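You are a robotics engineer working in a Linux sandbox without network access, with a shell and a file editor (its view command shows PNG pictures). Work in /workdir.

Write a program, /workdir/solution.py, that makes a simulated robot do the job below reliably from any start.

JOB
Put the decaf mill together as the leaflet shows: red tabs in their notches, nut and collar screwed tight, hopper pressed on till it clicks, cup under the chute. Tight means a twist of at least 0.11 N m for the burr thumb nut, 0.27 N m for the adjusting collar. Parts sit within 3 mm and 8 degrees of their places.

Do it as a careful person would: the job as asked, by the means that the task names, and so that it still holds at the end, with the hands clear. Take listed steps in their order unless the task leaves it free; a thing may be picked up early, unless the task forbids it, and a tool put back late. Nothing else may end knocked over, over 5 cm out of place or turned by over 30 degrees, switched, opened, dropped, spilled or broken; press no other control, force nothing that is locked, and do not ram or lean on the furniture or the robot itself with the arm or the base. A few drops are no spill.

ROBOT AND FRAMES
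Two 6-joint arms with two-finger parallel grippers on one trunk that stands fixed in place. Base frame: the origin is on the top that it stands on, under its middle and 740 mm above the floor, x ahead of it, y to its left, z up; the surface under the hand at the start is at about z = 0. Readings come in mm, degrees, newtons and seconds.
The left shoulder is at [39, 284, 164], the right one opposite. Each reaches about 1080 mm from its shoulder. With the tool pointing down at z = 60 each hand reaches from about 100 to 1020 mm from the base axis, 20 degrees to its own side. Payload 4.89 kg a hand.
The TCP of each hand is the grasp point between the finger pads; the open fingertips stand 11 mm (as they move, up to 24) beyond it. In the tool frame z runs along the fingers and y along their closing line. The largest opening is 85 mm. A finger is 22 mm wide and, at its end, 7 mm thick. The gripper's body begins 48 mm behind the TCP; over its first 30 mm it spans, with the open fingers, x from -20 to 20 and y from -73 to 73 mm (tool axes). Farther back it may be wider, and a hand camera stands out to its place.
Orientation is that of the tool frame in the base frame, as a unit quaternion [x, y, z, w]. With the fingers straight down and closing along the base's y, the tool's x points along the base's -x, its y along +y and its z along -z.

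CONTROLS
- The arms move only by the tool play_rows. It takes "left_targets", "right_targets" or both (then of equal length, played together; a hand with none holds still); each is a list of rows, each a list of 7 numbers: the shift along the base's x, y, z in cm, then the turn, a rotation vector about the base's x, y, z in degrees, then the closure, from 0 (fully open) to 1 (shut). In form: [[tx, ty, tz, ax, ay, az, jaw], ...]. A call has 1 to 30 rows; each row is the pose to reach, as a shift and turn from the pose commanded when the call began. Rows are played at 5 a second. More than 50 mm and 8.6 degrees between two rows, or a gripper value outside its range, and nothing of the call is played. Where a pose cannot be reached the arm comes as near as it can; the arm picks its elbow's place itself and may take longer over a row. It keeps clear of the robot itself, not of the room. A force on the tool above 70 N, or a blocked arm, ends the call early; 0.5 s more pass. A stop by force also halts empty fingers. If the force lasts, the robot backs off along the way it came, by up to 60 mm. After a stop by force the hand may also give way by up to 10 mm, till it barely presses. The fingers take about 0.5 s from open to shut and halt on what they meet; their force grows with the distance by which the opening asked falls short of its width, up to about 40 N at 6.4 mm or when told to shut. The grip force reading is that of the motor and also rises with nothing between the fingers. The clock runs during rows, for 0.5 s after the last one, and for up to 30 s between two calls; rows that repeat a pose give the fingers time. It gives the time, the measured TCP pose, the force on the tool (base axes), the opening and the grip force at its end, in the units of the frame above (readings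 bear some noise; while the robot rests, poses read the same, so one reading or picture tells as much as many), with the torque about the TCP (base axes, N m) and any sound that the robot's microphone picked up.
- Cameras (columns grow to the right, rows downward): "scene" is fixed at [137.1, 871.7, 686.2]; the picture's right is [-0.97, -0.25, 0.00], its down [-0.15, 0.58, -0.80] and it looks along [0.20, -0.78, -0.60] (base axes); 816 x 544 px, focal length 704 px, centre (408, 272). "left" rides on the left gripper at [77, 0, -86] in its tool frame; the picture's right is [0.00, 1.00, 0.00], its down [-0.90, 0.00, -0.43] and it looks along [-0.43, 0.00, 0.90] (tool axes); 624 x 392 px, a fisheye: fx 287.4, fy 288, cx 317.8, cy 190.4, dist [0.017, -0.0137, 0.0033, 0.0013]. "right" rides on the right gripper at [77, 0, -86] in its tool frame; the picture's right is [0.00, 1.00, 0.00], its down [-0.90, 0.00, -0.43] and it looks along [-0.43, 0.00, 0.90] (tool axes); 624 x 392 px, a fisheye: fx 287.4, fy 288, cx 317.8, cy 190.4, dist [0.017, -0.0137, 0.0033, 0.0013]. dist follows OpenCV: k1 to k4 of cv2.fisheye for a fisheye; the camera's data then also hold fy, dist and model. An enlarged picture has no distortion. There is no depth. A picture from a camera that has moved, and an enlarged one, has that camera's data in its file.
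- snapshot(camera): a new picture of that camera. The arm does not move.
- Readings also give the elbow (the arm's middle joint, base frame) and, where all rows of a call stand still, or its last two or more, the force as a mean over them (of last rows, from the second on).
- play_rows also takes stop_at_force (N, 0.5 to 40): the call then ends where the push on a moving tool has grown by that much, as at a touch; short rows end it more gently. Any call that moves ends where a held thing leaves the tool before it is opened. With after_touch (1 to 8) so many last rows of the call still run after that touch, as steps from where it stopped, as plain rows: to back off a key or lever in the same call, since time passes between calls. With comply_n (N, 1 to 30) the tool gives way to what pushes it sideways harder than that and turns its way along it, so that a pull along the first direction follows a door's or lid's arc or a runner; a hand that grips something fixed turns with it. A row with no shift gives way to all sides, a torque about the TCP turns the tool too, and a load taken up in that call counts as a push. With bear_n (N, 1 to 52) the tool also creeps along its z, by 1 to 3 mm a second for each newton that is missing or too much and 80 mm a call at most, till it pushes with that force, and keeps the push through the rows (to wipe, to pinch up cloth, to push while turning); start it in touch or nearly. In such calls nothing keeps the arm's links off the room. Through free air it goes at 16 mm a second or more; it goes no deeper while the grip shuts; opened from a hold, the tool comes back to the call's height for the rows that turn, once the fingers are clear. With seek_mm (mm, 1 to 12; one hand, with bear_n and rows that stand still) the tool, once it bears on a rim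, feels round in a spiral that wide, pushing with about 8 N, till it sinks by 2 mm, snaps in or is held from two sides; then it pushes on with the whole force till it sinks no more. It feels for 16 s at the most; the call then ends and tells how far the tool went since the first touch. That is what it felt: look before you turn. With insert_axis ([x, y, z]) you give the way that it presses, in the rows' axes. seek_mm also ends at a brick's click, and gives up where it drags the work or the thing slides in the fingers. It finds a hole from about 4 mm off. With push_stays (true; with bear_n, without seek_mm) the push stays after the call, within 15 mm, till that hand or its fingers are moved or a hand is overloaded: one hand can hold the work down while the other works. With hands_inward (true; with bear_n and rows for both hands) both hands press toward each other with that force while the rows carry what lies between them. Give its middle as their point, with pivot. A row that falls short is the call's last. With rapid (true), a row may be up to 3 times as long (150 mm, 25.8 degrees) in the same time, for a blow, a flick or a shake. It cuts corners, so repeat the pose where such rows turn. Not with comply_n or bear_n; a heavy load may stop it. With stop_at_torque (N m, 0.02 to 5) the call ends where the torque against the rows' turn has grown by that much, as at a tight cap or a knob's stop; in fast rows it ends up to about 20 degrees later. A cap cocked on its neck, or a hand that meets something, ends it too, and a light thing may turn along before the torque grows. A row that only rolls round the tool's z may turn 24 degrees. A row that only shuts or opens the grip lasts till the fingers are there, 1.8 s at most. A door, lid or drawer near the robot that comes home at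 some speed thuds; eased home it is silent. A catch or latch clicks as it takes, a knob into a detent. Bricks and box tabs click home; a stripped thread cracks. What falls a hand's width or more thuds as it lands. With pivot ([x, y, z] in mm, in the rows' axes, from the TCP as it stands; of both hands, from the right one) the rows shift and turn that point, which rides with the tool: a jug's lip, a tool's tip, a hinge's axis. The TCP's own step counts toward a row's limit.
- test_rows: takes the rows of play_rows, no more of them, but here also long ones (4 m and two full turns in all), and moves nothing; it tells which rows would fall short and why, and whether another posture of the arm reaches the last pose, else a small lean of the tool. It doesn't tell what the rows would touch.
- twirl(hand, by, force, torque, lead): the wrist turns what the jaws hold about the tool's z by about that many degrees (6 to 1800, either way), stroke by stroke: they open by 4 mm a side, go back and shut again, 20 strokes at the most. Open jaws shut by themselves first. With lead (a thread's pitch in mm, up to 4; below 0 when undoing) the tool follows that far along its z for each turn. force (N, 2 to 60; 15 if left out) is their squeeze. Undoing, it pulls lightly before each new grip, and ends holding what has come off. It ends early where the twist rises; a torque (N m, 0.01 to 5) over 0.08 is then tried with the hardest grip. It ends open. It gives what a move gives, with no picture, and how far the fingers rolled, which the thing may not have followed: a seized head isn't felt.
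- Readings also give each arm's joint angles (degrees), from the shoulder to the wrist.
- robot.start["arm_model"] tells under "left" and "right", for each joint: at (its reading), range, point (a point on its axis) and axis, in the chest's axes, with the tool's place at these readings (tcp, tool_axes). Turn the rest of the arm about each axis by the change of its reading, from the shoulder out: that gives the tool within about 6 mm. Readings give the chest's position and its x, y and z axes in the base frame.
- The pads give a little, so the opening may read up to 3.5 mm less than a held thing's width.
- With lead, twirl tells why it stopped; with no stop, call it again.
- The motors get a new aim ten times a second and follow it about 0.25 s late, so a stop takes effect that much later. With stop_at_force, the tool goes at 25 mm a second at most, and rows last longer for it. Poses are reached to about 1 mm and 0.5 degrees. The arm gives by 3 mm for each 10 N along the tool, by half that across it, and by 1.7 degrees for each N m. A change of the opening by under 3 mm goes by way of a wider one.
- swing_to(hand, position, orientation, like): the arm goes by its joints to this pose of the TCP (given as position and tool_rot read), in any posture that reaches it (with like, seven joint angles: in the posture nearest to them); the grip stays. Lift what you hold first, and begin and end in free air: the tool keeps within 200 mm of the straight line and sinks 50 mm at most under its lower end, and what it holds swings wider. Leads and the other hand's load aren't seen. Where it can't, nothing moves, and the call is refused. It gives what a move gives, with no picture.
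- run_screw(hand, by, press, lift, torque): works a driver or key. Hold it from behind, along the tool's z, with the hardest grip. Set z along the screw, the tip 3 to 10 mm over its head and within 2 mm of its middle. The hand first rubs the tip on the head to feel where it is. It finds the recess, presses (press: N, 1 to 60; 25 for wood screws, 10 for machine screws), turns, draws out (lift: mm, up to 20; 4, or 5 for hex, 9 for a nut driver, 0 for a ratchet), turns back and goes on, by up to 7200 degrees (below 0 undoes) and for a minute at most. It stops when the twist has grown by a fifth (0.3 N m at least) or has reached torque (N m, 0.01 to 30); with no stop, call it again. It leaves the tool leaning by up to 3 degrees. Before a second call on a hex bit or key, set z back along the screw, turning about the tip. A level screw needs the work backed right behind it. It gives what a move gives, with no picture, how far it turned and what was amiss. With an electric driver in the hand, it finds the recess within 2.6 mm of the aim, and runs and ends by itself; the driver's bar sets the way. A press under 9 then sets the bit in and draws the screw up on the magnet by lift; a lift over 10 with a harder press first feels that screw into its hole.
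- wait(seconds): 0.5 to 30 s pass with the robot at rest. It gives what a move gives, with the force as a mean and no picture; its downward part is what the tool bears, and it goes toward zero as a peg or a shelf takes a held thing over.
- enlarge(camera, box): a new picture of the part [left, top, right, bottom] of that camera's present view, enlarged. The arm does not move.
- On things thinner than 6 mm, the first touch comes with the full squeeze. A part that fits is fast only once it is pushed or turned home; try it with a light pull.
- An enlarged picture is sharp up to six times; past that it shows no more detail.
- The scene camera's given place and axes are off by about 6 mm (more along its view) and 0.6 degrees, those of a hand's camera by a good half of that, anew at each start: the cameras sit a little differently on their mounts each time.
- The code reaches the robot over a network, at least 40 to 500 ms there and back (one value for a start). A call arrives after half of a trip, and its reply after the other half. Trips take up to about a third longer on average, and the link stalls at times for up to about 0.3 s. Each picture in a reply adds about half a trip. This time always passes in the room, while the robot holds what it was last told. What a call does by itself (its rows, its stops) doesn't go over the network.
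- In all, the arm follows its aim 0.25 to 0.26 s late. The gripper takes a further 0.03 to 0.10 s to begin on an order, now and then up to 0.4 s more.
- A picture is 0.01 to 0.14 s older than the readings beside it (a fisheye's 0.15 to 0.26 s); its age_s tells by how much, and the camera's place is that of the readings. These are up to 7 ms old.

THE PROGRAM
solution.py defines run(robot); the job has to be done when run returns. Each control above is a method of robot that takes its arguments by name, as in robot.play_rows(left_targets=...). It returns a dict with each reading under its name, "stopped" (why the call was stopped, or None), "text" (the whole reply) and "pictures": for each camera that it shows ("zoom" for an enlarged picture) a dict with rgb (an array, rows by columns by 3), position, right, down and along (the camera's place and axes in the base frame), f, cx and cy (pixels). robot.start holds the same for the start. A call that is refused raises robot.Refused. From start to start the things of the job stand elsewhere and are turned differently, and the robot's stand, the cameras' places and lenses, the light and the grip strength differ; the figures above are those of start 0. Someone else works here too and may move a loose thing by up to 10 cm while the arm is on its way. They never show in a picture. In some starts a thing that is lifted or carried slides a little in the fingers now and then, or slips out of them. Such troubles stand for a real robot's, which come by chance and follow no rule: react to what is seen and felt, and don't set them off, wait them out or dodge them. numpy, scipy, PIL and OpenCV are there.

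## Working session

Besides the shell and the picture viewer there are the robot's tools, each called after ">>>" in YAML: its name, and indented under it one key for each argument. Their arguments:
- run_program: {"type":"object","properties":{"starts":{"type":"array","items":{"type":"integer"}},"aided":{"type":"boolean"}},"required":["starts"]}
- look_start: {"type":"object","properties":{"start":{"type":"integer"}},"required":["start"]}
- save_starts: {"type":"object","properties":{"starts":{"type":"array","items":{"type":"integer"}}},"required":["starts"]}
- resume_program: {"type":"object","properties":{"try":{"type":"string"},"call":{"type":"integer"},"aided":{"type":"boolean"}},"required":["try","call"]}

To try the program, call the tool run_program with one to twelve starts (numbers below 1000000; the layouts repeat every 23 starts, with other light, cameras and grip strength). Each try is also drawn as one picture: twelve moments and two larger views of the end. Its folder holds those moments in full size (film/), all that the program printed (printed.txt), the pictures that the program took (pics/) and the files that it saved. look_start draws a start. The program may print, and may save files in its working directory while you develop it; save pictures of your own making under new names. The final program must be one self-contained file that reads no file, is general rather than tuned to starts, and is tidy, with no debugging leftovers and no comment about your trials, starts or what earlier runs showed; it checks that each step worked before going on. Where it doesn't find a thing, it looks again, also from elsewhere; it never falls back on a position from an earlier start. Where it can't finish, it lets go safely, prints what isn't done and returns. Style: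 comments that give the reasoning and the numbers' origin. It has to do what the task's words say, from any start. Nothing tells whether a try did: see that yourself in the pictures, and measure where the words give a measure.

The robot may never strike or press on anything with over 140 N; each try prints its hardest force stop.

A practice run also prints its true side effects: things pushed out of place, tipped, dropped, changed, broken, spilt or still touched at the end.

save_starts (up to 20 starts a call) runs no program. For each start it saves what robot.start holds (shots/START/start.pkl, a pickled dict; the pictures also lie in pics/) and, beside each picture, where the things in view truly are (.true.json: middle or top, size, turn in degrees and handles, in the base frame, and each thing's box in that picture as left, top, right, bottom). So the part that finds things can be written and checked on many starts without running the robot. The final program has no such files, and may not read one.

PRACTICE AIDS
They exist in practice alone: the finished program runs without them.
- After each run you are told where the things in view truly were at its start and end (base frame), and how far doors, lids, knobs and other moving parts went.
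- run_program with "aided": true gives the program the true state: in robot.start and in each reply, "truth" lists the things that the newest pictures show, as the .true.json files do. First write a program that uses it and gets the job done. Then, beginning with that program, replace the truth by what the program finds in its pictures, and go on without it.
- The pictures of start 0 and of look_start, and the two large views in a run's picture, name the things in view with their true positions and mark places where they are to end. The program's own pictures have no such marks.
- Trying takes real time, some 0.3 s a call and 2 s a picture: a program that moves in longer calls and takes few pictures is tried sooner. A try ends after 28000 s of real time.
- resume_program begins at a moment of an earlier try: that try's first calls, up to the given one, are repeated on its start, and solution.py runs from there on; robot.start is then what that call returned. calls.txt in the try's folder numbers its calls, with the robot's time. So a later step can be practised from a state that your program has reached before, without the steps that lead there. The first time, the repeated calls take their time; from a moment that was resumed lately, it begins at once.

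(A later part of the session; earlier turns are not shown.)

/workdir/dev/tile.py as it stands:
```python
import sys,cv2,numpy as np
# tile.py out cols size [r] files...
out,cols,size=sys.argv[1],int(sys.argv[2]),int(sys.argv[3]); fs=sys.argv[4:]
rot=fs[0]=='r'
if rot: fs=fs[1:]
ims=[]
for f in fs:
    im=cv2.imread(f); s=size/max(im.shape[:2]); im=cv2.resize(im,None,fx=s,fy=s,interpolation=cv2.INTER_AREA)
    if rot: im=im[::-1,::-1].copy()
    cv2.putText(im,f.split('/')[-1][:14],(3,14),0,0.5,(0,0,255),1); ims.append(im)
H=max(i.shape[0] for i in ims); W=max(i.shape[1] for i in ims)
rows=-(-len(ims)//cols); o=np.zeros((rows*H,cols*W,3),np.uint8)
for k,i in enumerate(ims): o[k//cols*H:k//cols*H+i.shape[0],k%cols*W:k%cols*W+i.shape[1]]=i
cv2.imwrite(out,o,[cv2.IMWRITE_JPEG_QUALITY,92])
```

>>> run_program:
  starts: [8,15]

```text
start 8: the program crashed; ended at 0 s after 0 calls; force stops 0; side effects: none; picture: runs/009_start8/film.png
truly, at the start (base frame, mm): decaf mill middle [240.0, 10.0, 84.0], turned -90.0 degrees; grounds sweeper middle [76.0, 90.0, 7.0], turned 41.0 degrees; cone burr middle [42.0, 172.0, 9.0], turned 25.0 degrees; ring burr middle [93.0, 270.0, 22.0], turned 7.0 degrees; hopper seal middle [123.0, -103.0, 13.0], turned 90.0 degrees; small hopper lid middle [128.0, -245.0, 22.0], turned 32.0 degrees; grounds cup middle [257.0, -166.0, 36.0], turned 153.0 degrees; burr thumb nut middle [179.0, 145.0, 15.0], turned -14.0 degrees; adjusting collar middle [309.0, 162.0, 17.0], turned -49.0 degrees; small hopper middle [388.0, -251.0, 40.0], turned -149.0 degrees; mill leaflet middle [510.0, 338.0, 133.0], turned -88.0 degrees; mill parts board middle [240.0, 220.0, 4.0], turned -90.0 degrees
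truly, at the end (base frame, mm): decaf mill middle [240.0, 10.0, 84.0], turned -90.0 degrees; grounds sweeper middle [76.0, 90.0, 7.0], turned 41.0 degrees; cone burr middle [42.0, 172.0, 9.0], turned 25.0 degrees; ring burr middle [93.0, 270.0, 22.0], turned 7.0 degrees; hopper seal middle [123.0, -103.0, 13.0], turned 90.0 degrees; small hopper lid middle [128.0, -245.0, 22.0], turned 32.0 degrees; grounds cup middle [257.0, -166.0, 36.0], turned 153.0 degrees; burr thumb nut middle [179.0, 145.0, 15.0], turned -14.0 degrees; adjusting collar middle [309.0, 162.0, 17.0], turned -49.0 degrees; small hopper middle [388.0, -251.0, 40.0], turned -149.0 degrees; mill leaflet middle [510.0, 338.0, 133.0], turned -88.0 degrees; mill parts board middle [240.0, 220.0, 4.0], turned -90.0 degrees
Traceback (most recent call last):
  File "solution.py", line 759, in run
    t=time.time(); rig.travel(h,Pose((x,y,380),DOWN)); print(h,rig.tool(h).p,rig.joints(h),rig.joints(other(h)),rig.now['clock'],round(time.time()-t,1))
                   ~~~~~~~~~~^^^^^^^^^^^^^^^^^^^^^^^^
  File "solution.py", line 748, in travel
    self.follow(hand, self.find_path(hand, joints), 30 if len(self.load[hand]) else 42)
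                      ~~~~~~~~~~~~~~^^^^^^^^^^^^^^
  File "solution.py", line 695, in find_path
    raise Trouble(f"no clear path for the {hand} arm")
<run_path>.Trouble: no clear path for the left arm

start 15: the program crashed; ended at 0 s after 0 calls; force stops 0; side effects: none; picture: runs/009_start15/film.png
truly, at the start (base frame, mm): decaf mill middle [289.0, 46.0, 84.0], turned -90.0 degrees; grounds sweeper middle [312.0, 159.0, 13.0], turned 19.0 degrees; cone burr middle [387.0, 355.0, 17.0], turned 46.0 degrees; ring burr middle [49.0, 282.0, 18.0], turned 90.0 degrees; hopper seal middle [89.0, -84.0, 5.0], turned -118.0 degrees; small hopper lid middle [322.0, -95.0, 22.0], turned -10.0 degrees; grounds cup middle [439.0, -91.0, 32.0], turned 176.0 degrees; burr thumb nut middle [464.0, 49.0, 7.0], turned -49.0 degrees; adjusting collar middle [101.0, 148.0, 9.0], turned 76.0 degrees; small hopper middle [313.0, -216.0, 44.0], turned -174.0 degrees; mill leaflet middle [551.0, 325.0, 133.0], turned -91.0 degrees; mill fittings board middle [293.0, -150.0, 4.0], turned -90.0 degrees
truly, at the end (base frame, mm): decaf mill middle [289.0, 46.0, 84.0], turned -90.0 degrees; grounds sweeper middle [312.0, 159.0, 13.0], turned 19.0 degrees; cone burr middle [387.0, 355.0, 17.0], turned 46.0 degrees; ring burr middle [49.0, 282.0, 18.0], turned 90.0 degrees; hopper seal middle [89.0, -84.0, 5.0], turned -118.0 degrees; small hopper lid middle [322.0, -95.0, 22.0], turned -10.0 degrees; grounds cup middle [439.0, -91.0, 32.0], turned 176.0 degrees; burr thumb nut middle [464.0, 49.0, 7.0], turned -49.0 degrees; adjusting collar middle [101.0, 148.0, 9.0], turned 76.0 degrees; small hopper middle [313.0, -216.0, 44.0], turned -174.0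 degrees; mill leaflet middle [551.0, 325.0, 133.0], turned -91.0 degrees; mill fittings board middle [293.0, -150.0, 4.0], turned -90.0 degrees
Traceback (most recent call last):
  File "solution.py", line 759, in run
    t=time.time(); rig.travel(h,Pose((x,y,380),DOWN)); print(h,rig.tool(h).p,rig.joints(h),rig.joints(other(h)),rig.now['clock'],round(time.time()-t,1))
                   ~~~~~~~~~~^^^^^^^^^^^^^^^^^^^^^^^^
  File "solution.py", line 748, in travel
    self.follow(hand, self.find_path(hand, joints), 30 if len(self.load[hand]) else 42)
                      ~~~~~~~~~~~~~~^^^^^^^^^^^^^^
  File "solution.py", line 695, in find_path
    raise Trouble(f"no clear path for the {hand} arm")
<run_path>.Trouble: no clear path for the left arm
```

```bash
cd /workdir; ls runs; python3 dev/tile.py view/a.jpg 4 400 $(ls runs/*_start8/pics/*zoom.png | tail -8)  $(ls runs/*_start15/pics/*zoom.png | tail -8)
```

```text
002_start1
004_start0
005_start14
006_start14
007_start14
008_start14
009_start15
009_start8ls: cannot access 'runs/*_start8/pics/*zoom.png': No such file or directory
ls: cannot access 'runs/*_start15/pics/*zoom.png': No such file or directory
Traceback (most recent call last):
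  File "/workdir/dev/tile.py", line 4, in <module>
    rot=fs[0]=='r'
        ~~^^^
IndexError: list index out of range
```

View /workdir/view/a.jpg

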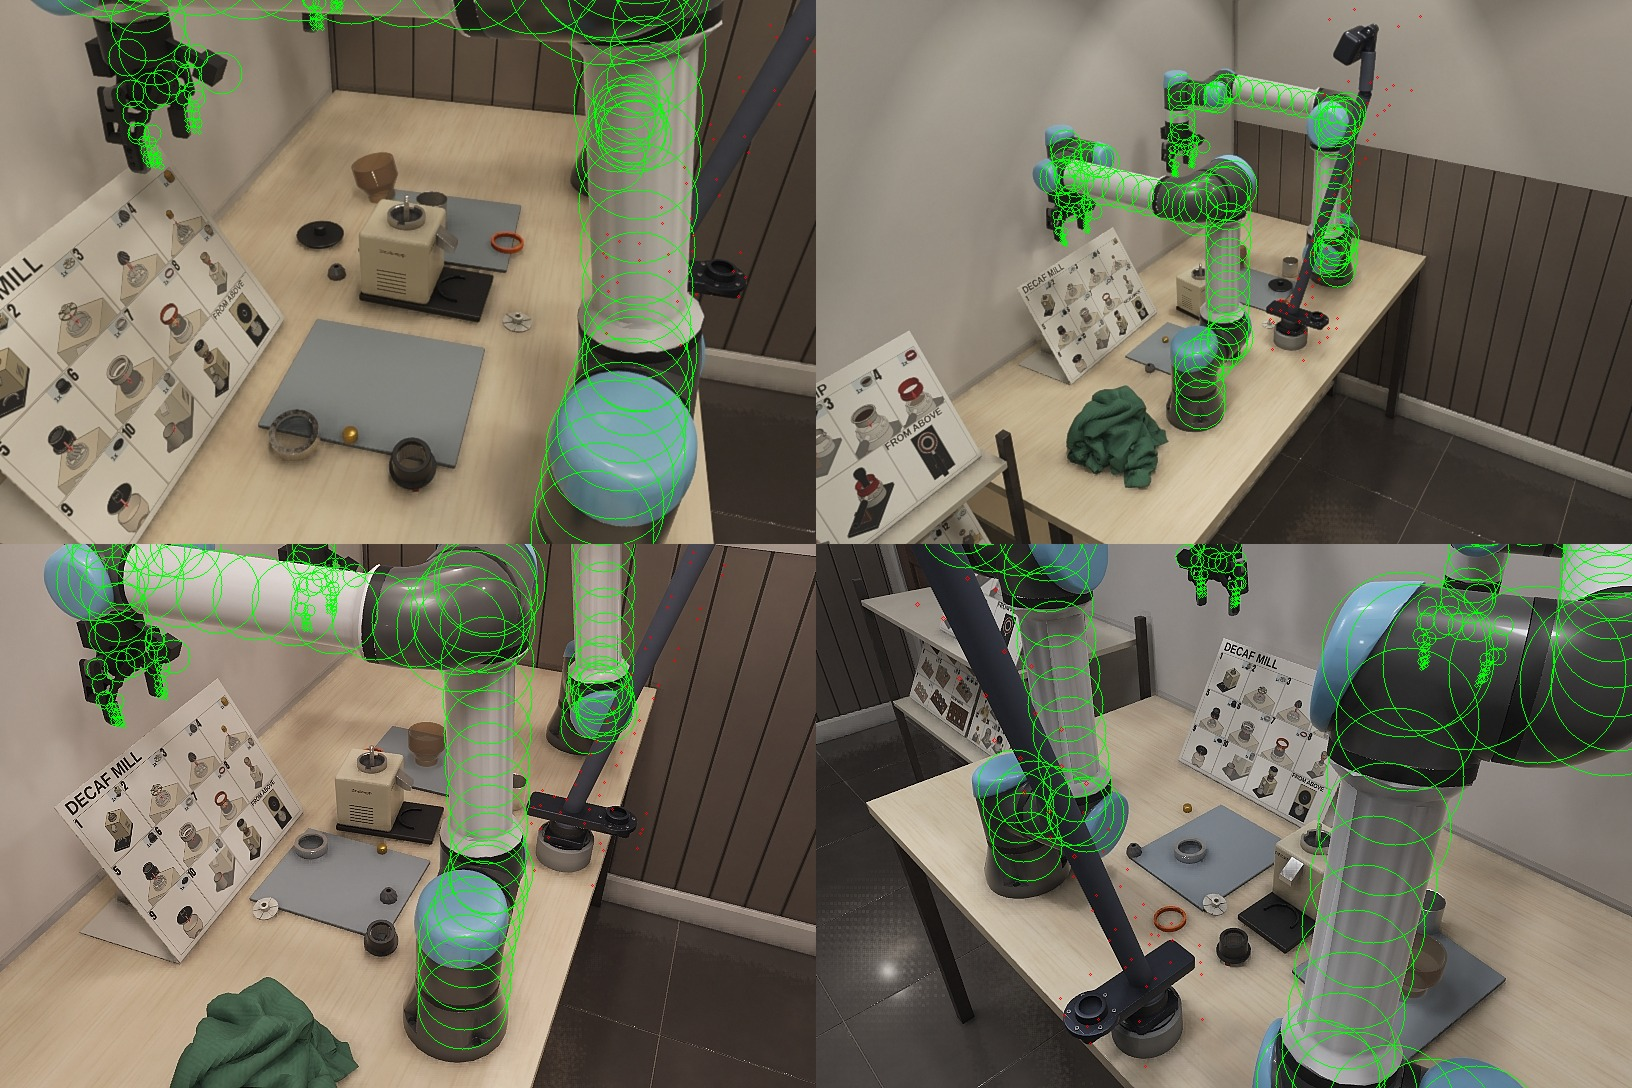

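```bash
cd /workdir && ls && ls src dev runs && wc -l src/*
```

```text
dev
pics
runs
shots
solution.py
src
start0
view
dev:
base.py
k1.py
lib.py
m1.py
m14.pkl
m2.py
m3.py
ortho.py
prof.py
sheet.py
t1.py
t2.py
t3.py
t4.py
t5.py
tile.py

runs:
002_start1
004_start0
005_start14
006_start14
007_start14
008_start14
009_start15
009_start8

src:
1_basics.py
2a_shape.py
3_vision.py
4_kinematics.py
5_rig.py
   88 src/1_basics.py
   92 src/2a_shape.py
  221 src/3_vision.py
  123 src/4_kinematics.py
  226 src/5_rig.py
  750 total
```

```bash
cd /workdir && cat src/1_basics.py src/2a_shape.py src/3_vision.py
```

```text
import itertools

import cv2
import numpy as np
from scipy.spatial.transform import Rotation

HANDS = ("left", "right")
X, Y, Z = np.eye(3)
DOWN = np.diag([-1.0, 1.0, -1.0])  # fingers down, closing along y, camera on the robot's side


class Trouble(Exception):
    """A step did not work out. The message says what was seen or felt."""


def other(hand):
    return HANDS[hand == "left"]


def norm(v):
    return float(np.linalg.norm(v))


def unit(v):
    return np.asarray(v, float) / (np.linalg.norm(v, axis=-1, keepdims=True) + 1e-12)


def turn(vector):
    """Rotation matrix of a rotation vector in degrees."""
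    return cv2.Rodrigues(np.radians(np.asarray(vector, float)))[0]


def turn_of(matrix):
    """Rotation vector, in degrees, of a rotation matrix."""
    return Rotation.from_matrix(matrix).as_rotvec(degrees=True)


def swing(a, b):
    """The shortest rotation that takes direction a to direction b."""
    a, b = unit(a), unit(b)
    axis = np.cross(a, b)
    if norm(axis) < 1e-9:
        return np.eye(3) if a @ b > 0 else turn(180 * unit(np.cross(a, [0.3, 0.5, 0.8])))
    return turn(unit(axis) * np.degrees(np.arctan2(norm(axis), a @ b)))


def angle(a, b):
    return float(np.degrees(np.arccos(np.clip(unit(a) @ unit(b), -1, 1))))


def wrap(degrees, period=360):
    return (degrees + period / 2) % period - period / 2


def heading(v):
    return float(np.degrees(np.arctan2(v[1], v[0])))


class Pose:
    """A rigid placement: `a @ b` chains two, `a(points)` maps points."""

    def __init__(self, p=(0, 0, 0), R=None):
        self.p = np.array(p, float)
        self.R = np.eye(3) if R is None else np.array(R, float)

    def __matmul__(self, inner):
        return Pose(self(inner.p), self.R @ inner.R)

    def __call__(self, points):
        return np.asarray(points, float) @ self.R.T + self.p

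    def inverse(self):
        return Pose(-self.p @ self.R, self.R.T)

    def shifted(self, by):
        return Pose(self.p + by, self.R)

    def turned(self, rotation, about):
        return Pose(about + rotation @ (self.p - about), rotation @ self.R)

    def toward(self, goal, share):
        return Pose(self.p + share * (goal.p - self.p), turn(share * turn_of(goal.R @ self.R.T)) @ self.R)

    @property
    def axis(self):
        return self.R[:, 2]


# ---------------------------------------------------------------------------------------------
# Shapes. All sizes are in mm, measured on enlarged pictures of the parts; z = 0 is the foot.
# ---------------------------------------------------------------------------------------------

class Shape:
    """Turned sections, plus straight edges and boxes, with the edges that they show to an eye.

    sections: outlines of (radius, z) corners, which hide what lies behind them
    rims:     circles (radius, z) that show as edges
    walls:    (radius, z, radius, z) of cylinders and cones whose outline shows
    lines:    straight edges, as two points;  boxes: (low corner, high corner), which hide too"""

    GRID = 0.25

    def __init__(self, sections=(), rims=(), walls=(), lines=(), boxes=()):
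        self.sections, self.rims, self.walls = list(sections), list(rims), list(walls)
        self.lines, self.boxes = list(lines), [np.array(b, float) for b in boxes]
        corners = np.array([c for s in self.sections for c in s] + self.rims + [(0, 0)], float)
        self.radius, self.height = corners.max(axis=0)
        solid = np.zeros((int(self.height / self.GRID) + 6, int(self.radius / self.GRID) + 4), np.uint8)
        for section in self.sections:
            cv2.fillPoly(solid, [np.round(np.array(section) / self.GRID + [0, 2]).astype(np.int32)], 1)
        self.solid = cv2.erode(solid, np.ones((5, 5), np.uint8)) > 0  # so that no edge hides itself
        points, tangents, numbers = [np.zeros((0, 3))], [np.zeros((0, 3))], []
        for number, (radius, z) in enumerate(self.rims):
            a = np.linspace(0, 2 * np.pi, int(24 + 2 * radius), endpoint=False) + number
            points.append(np.column_stack([radius * np.cos(a), radius * np.sin(a), z + 0 * a]))
            tangents.append(np.column_stack([-np.sin(a), np.cos(a), 0 * a]))
            numbers += [number] * len(a)
        for number, ends in enumerate(self.lines, len(self.rims)):
            points.append(self._along(*np.array(ends, float)))
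            tangents.append(np.tile(unit(np.subtract(ends[1], ends[0])), (len(points[-1]), 1)))
            numbers += [number] * len(points[-1])
        self.fixed = np.vstack(points), np.vstack(tangents), np.array(numbers, int)

    @staticmethod
    def _along(a, b):
        count = int(np.clip(norm(b - a) / 2, 3, 24))
        return a + (b - a) * (np.arange(count)[:, None] + 0.5) / count

    def hides(self, points, eye):
        """Which points (in the shape's frame) lie behind the shape."""
        hidden = hidden_by(self.boxes, points, eye)
        if self.sections and len(points):
            rays = unit(eye - points)
            # March along each ray through the ball that holds the sections.
            low = min(z for section in self.sections for _, z in section)
            middle, size = Z * (low + self.height) / 2, np.hypot(self.radius, (self.height - low) / 2)
            nearest = np.sum((middle - points) * rays, axis=1)
            way = np.maximum(nearest - size, 0.4)[:, None] + np.arange(0, 2 * size, 0.9)
            x, y, z = (points[:, k, None] + way * rays[:, k, None] for k in range(3))
            rows = np.clip(z / self.GRID + 2.5, 0, self.solid.shape[0] - 1).astype(int)
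            columns = np.minimum(np.hypot(x, y) / self.GRID + 0.5, self.solid.shape[1] - 1).astype(int)
            hidden |= self.solid[rows, columns].any(axis=1)
        return hidden

    def edges(self, eye):
        """Points, tangents and edge numbers of all that an eye (in the shape's frame) sees."""
        points, tangents, numbers = ([part] for part in self.fixed)
        out, bearing = np.hypot(eye[0], eye[1]) + 1e-6, np.arctan2(eye[1], eye[0])
        for number, (r0, z0, r1, z1) in enumerate(self.walls, len(self.rims) + len(self.lines)):
            # A cone's outline is where the ray from the eye touches it.
            cosine = (r0 + (r1 - r0) / (z1 - z0) * (eye[2] - z0)) / out
            for a in bearing + np.arccos(cosine) * np.array([-1, 1]) if abs(cosine) < 0.95 else ():
                radial = np.array([np.cos(a), np.sin(a), 0])
                ends = r0 * radial + z0 * Z, r1 * radial + z1 * Z
                points.append(self._along(*ends))
                tangents.append(np.tile(unit(ends[1] - ends[0]), (len(points[-1]), 1)))
                numbers.append(np.full(len(points[-1]), number))
        points, tangents, numbers = np.vstack(points), np.vstack(tangents), np.concatenate(numbers)
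        endways = np.abs(np.sum(unit(eye - points) * tangents, axis=1)) > 0.97
        keep = ~self.hides(points, eye) & ~endways
        return points[keep], tangents[keep], numbers[keep]


def tip_reach(gap):
    """How far the fingertips stand beyond the TCP at an opening (found by touching the table)."""
    return float(np.interp(gap, [0, 17, 34, 51, 68.7, 85], [24.0, 24.1, 22.8, 20.5, 16.5, 10.8]))


def finger_boxes(gap):
    """The pads, their backs, the links and the palm, in the tool frame, a little too large."""
    tip, inner = tip_reach(gap), gap / 2
    boxes = [((-20, -40, -80), (20, 40, -46))]
    for side in (-1, 1):
        for half, y0, y1, z0, z1 in ((11.5, inner - 0.3, inner + 8, tip - 39, tip + 0.7),
                                     (9, inner, inner + 14, tip - 45, tip - 5),
                                     (20, min(inner, 14), inner + 32, -60, tip - 36)):
            boxes.append(((-half, min(side * y0, side * y1), z0), (half, max(side * y0, side * y1), z1)))
    return np.array(boxes, float)


# ---------------------------------------------------------------------------------------------
# Seeing: the edges of a shape are laid over enlarged pictures and moved till they match.
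# ---------------------------------------------------------------------------------------------

def camera_pose(data):
    axes = np.column_stack([data["right"], data["down"], data["along"]])
    return Pose(data["position"], Rotation.from_matrix(axes).as_matrix())


class Picture:
    """An enlarged picture of a hand camera: a plain pinhole view."""

    def __init__(self, data, hand, mounts, tool, gap):
        self.hand, self.mounts, self.tool, self.gap = hand, mounts, tool, gap
        self.stated = camera_pose(data)
        self.f = data["f"]
        self.centre = np.array([data["cx"], data["cy"]]) - 0.5  # array indices count pixel middles
        self.rgb = np.asarray(data["rgb"])[..., :3]
        self.size = np.array(self.rgb.shape[1::-1])
        self._slopes = {}

    @property
    def eye(self):
        return self.stated @ self.mounts[self.hand]

    def project(self, points):
        """Pixels and depths of points of the base frame."""
        q = self.eye.inverse()(points)
        depth = np.maximum(q[..., 2], 1.0)
        return self.centre + self.f * q[..., :2] / depth[..., None], depth

    def shows(self, points, margin=4):
        pixels, depth = self.project(points)
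        inside = (depth > 30) & np.all((pixels > margin) & (pixels < self.size - margin), axis=-1)
        local = self.tool.inverse()
        return inside & ~hidden_by(finger_boxes(self.gap), local(points), local(self.eye.p))

    def colours(self, points):
        return sample(self.rgb, self.project(points)[0]).astype(float)

    def slopes(self, blur):
        """Gradients (x and y of each colour), scaled so that a clean edge reads as its step.

        They are of the logarithm, so that edges count alike on black and on white parts and in
        any light; the 25 added keeps the grain of the darkest pixels from counting."""
        level = int(round(2 * np.log2(max(blur, 1.0))))
        if level not in self._slopes:
            sigma = 2 ** (level / 2)
            soft = cv2.GaussianBlur(np.log(self.rgb.astype(np.float32) + 25), (0, 0), sigma)
            scale = np.hypot(sigma, 1.0) * np.sqrt(2 * np.pi) / 8
            self._slopes = dict(list(self._slopes.items())[-2:])
            self._slopes[level] = [cv2.Sobel(soft, -1, 1 - k, k, scale=scale) for k in (0, 1)]
        return self._slopes[level]

    def contrast(self, pixels, normals, blur):
        """How strong an edge runs square to `normals` at `pixels`; slanting ones count less."""
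        gx, gy = (sample(g, pixels) for g in self.slopes(blur))
        nx, ny = (normals[..., k, None].astype(np.float32) for k in (0, 1))
        across = np.sqrt(np.mean((gx * nx + gy * ny) ** 2, axis=-1))
        along = np.sqrt(np.mean((gy * nx - gx * ny) ** 2, axis=-1))
        return np.maximum(across - 0.7 * along, 0)


def sample(image, pixels):
    flat = np.asarray(pixels, np.float32).reshape(-1, 2)
    rows = np.resize(flat, (-(-len(flat) // 512) or 1, 512, 2))  # remap wants a 2-D map
    values = cv2.remap(image, rows, None, cv2.INTER_LINEAR, borderMode=cv2.BORDER_REPLICATE)
    return values.reshape(-1, *image.shape[2:])[:len(flat)].reshape(np.shape(pixels)[:-1] + image.shape[2:])


def hidden_by(boxes, points, eye):
    """Which points have one of the boxes (low corner, high corner) between them and the eye."""
    hidden = np.zeros(np.shape(points)[:-1], bool)
    rays = eye - points
    rays = np.where(np.abs(rays) < 1e-6, 1e-6, rays)
    for low, high in boxes:
        a, b = (low - points) / rays, (high - points) / rays
        enter, leave = np.minimum(a, b).max(axis=-1), np.maximum(a, b).min(axis=-1)
        hidden |= (leave > np.maximum(enter, 0)) & (enter < 1)
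    return hidden


def visible_edges(picture, shape, pose, covers=()):
    """The shape's edge points that the picture shows: places, pixel normals, edge numbers."""
    eye = picture.eye.p
    points, tangents, numbers = shape.edges(pose.inverse()(eye))
    points, tangents = pose(points), tangents @ pose.R.T
    keep = picture.shows(points)
    for cover, place in covers:
        keep &= ~cover.hides(place.inverse()(points), place.inverse()(eye))
    points, tangents = points[keep], tangents[keep]
    along = unit(picture.project(points + 0.1 * tangents)[0] - picture.project(points)[0])
    return points, along[:, ::-1] * [1, -1], numbers[keep]


FAINT = 0.06  # an edge of this contrast (6 % in brightness) counts half


class Match:
    """For each visible edge point of a shape, the three best picture edges within `reach` mm."""

    def __init__(self, picture, shape, pose, reach, covers=()):
        self.picture, self.sure = picture, False
        points, self.normals, self.numbers = visible_edges(picture, shape, pose, covers)
        self.local = pose.inverse()(points)
        self.pixels, depth = picture.project(points)
        self.grain = float(np.mean(depth)) / picture.f if len(depth) else 1.0  # mm a pixel
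        span = max(reach / self.grain, 2.5)
        steps = np.linspace(-span, span, 21)
        across = self.normals[:, None]
        strength = picture.contrast(self.pixels[:, None] + steps[:, None] * across, across, span / 7)
        before, here, after = strength[:, :-2], strength[:, 1:-1], strength[:, 2:]
        peaks = np.where((here > before) & (here >= after), here, 0)
        between = 0.5 * (after - before) / np.maximum(2 * here - before - after, 1e-6)
        places = steps[1:-1] + np.clip(between, -1, 1) * (steps[1] - steps[0])
        best = np.argsort(-peaks, axis=1)[:, :3]
        peaks = np.take_along_axis(peaks, best, 1)
        self.offsets = np.take_along_axis(places, best, 1)
        self.trust = peaks ** 2 / (peaks ** 2 + FAINT ** 2) * np.sqrt(peaks / (peaks[:, :1] + 1e-6))

    def misfit(self, pose, slack):
        """Each point's way (mm) to its likeliest edge, the weight of that, and how it moves."""
        points = pose(self.local)
        pixels, depth = self.picture.project(points)
        moved = np.sum((pixels - self.pixels) * self.normals, axis=1)
        gaps = (self.offsets - moved[:, None]) * self.grain
        width = np.inf if self.sure else max(slack, 0.8 * self.grain)
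        weights = self.trust * np.exp(-0.5 * (gaps / width) ** 2)
        rows, best = np.arange(len(gaps)), weights.argmax(axis=1)
        outward = np.sum((pixels - self.picture.centre) * self.normals, axis=1) / self.picture.f
        slope = np.column_stack([self.normals, -outward]) @ self.picture.eye.R.T
        slope *= (self.grain * self.picture.f / depth)[:, None]
        return gaps[rows, best], weights[rows, best], points, slope

    def settled(self, pose):
        """Keep only the edges that `pose` matches, and hold to them however the pose changes."""
        gaps, weights, points, _ = self.misfit(pose, 0.2)
        self.pixels, self.sure = self.picture.project(points)[0], True
        self.offsets, self.trust = gaps[:, None] / self.grain, weights[:, None]
        return self


class Fit:
    """A fitted pose, and the share of the shape's edges that the pictures bear out."""

    def __init__(self, pose, matches):
        self.pose, self.matches = pose, matches
        self.shares = [m.misfit(pose, 0.25)[1] for m in matches]
        self.count = sum(map(len, self.shares))
        self.support = float(np.concatenate(self.shares).mean()) if self.count else 0.0

    def support_of(self, numbers):
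        chosen = np.concatenate([s[np.isin(m.numbers, numbers)] for s, m in zip(self.shares, self.matches)])
        return float(chosen.mean()) if len(chosen) else 0.0


def improve(matches, pose, prior, spread, slack, hands=()):
    """One Gauss-Newton step. `spread` is how far the pose may be off `prior` beforehand: x, y, z
    in mm, then degrees about them. The mounts of the cameras of `hands` are fitted too; the task
    says that they are off by some 3 mm and 0.35 degrees."""
    mounts = matches[0].picture.mounts
    stiffness = 1 / np.array(list(spread) + [3, 3, 3, 0.35, 0.35, 0.35] * len(hands), float) ** 2
    off = [pose.p - prior.p, turn_of(pose.R @ prior.R.T)]
    for hand in hands:
        off += [mounts[hand].p, turn_of(mounts[hand].R)]
    normal, pull = np.diag(stiffness), -stiffness * np.concatenate(off)
    for match in matches:
        gaps, weights, points, slope = match.misfit(pose, slack)
        rows = np.zeros((len(gaps), len(stiffness)))
        rows[:, :3], rows[:, 3:6] = slope, np.radians(np.cross(points - pose.p, slope))
        if hands:
            eye, k = match.picture.eye, 6 + 6 * hands.index(match.picture.hand)
            rows[:, k:k + 3] = -slope @ eye.R
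            rows[:, k + 3:k + 6] = -np.radians(np.cross(points - eye.p, slope)) @ eye.R
        # Neighbouring points err alike: a picture is worth about 60 independent ones.
        weights = weights * min(1, 60 / max(len(gaps), 1)) / max(slack, match.grain) ** 2
        normal += rows.T @ (rows * weights[:, None])
        pull += rows.T @ (gaps * weights)
    step = np.linalg.solve(normal, pull)
    for hand, change in zip(hands, step[6:].reshape(-1, 6)):
        mounts[hand] = mounts[hand] @ Pose(change[:3], turn(change[3:]))
    return Pose(pose.p + step[:3], turn(step[3:6]) @ pose.R)


def fit(pictures, shape, pose, spread, reaches=(2.4, 1.2, 0.6), covers=(), prior=None):
    """Robust least squares from `pose`, searching ever nearer to the edges."""
    prior = prior or pose
    for reach in reaches:
        matches = [Match(p, shape, pose, reach, covers) for p in pictures]
        for slack in reach * np.array([0.6, 0.5, 0.4, 0.3, 0.3]):
            pose = improve(matches, pose, prior, spread, slack)
    return Fit(pose, matches)


def calibrate(fits, spread):
    """Find a camera's true mount: the one with which single pictures of one thing agree."""
    matches = [m.settled(f.pose) for f in fits for m in f.matches]
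    pose = prior = fits[0].pose
    for _ in range(4):
        pose = improve(matches, pose, prior, spread, 0.2, [matches[0].picture.hand])
    return pose


def slide(picture, shape, pose, reach, covers=(), ways=(X, Y)):
    """Try the shape on a grid of shifts up to `reach` mm; gives the best pose and its score."""
    points, normals, _ = visible_edges(picture, shape, pose, covers)
    if len(points) < 10:
        return pose, 0.0
    thin = slice(None, None, max(1, len(points) // 120))
    points, normals = points[thin], normals[thin]
    pixels, depth = picture.project(points)
    step = max(reach / 14, 0.5)
    ticks = np.arange(-reach, reach + 0.01, step)
    grid = np.array(list(itertools.product(ticks, repeat=len(ways))))
    moves = np.array([picture.project(points + way)[0] - pixels for way in ways])
    strength = picture.contrast(pixels + np.tensordot(grid, moves, 1), normals,
                                0.6 * step * picture.f / depth.mean())
    scores = np.mean(strength / (strength + 2 * FAINT), axis=1)
    return pose.shifted(grid[scores.argmax()] @ np.array(ways)), float(scores.max())
```

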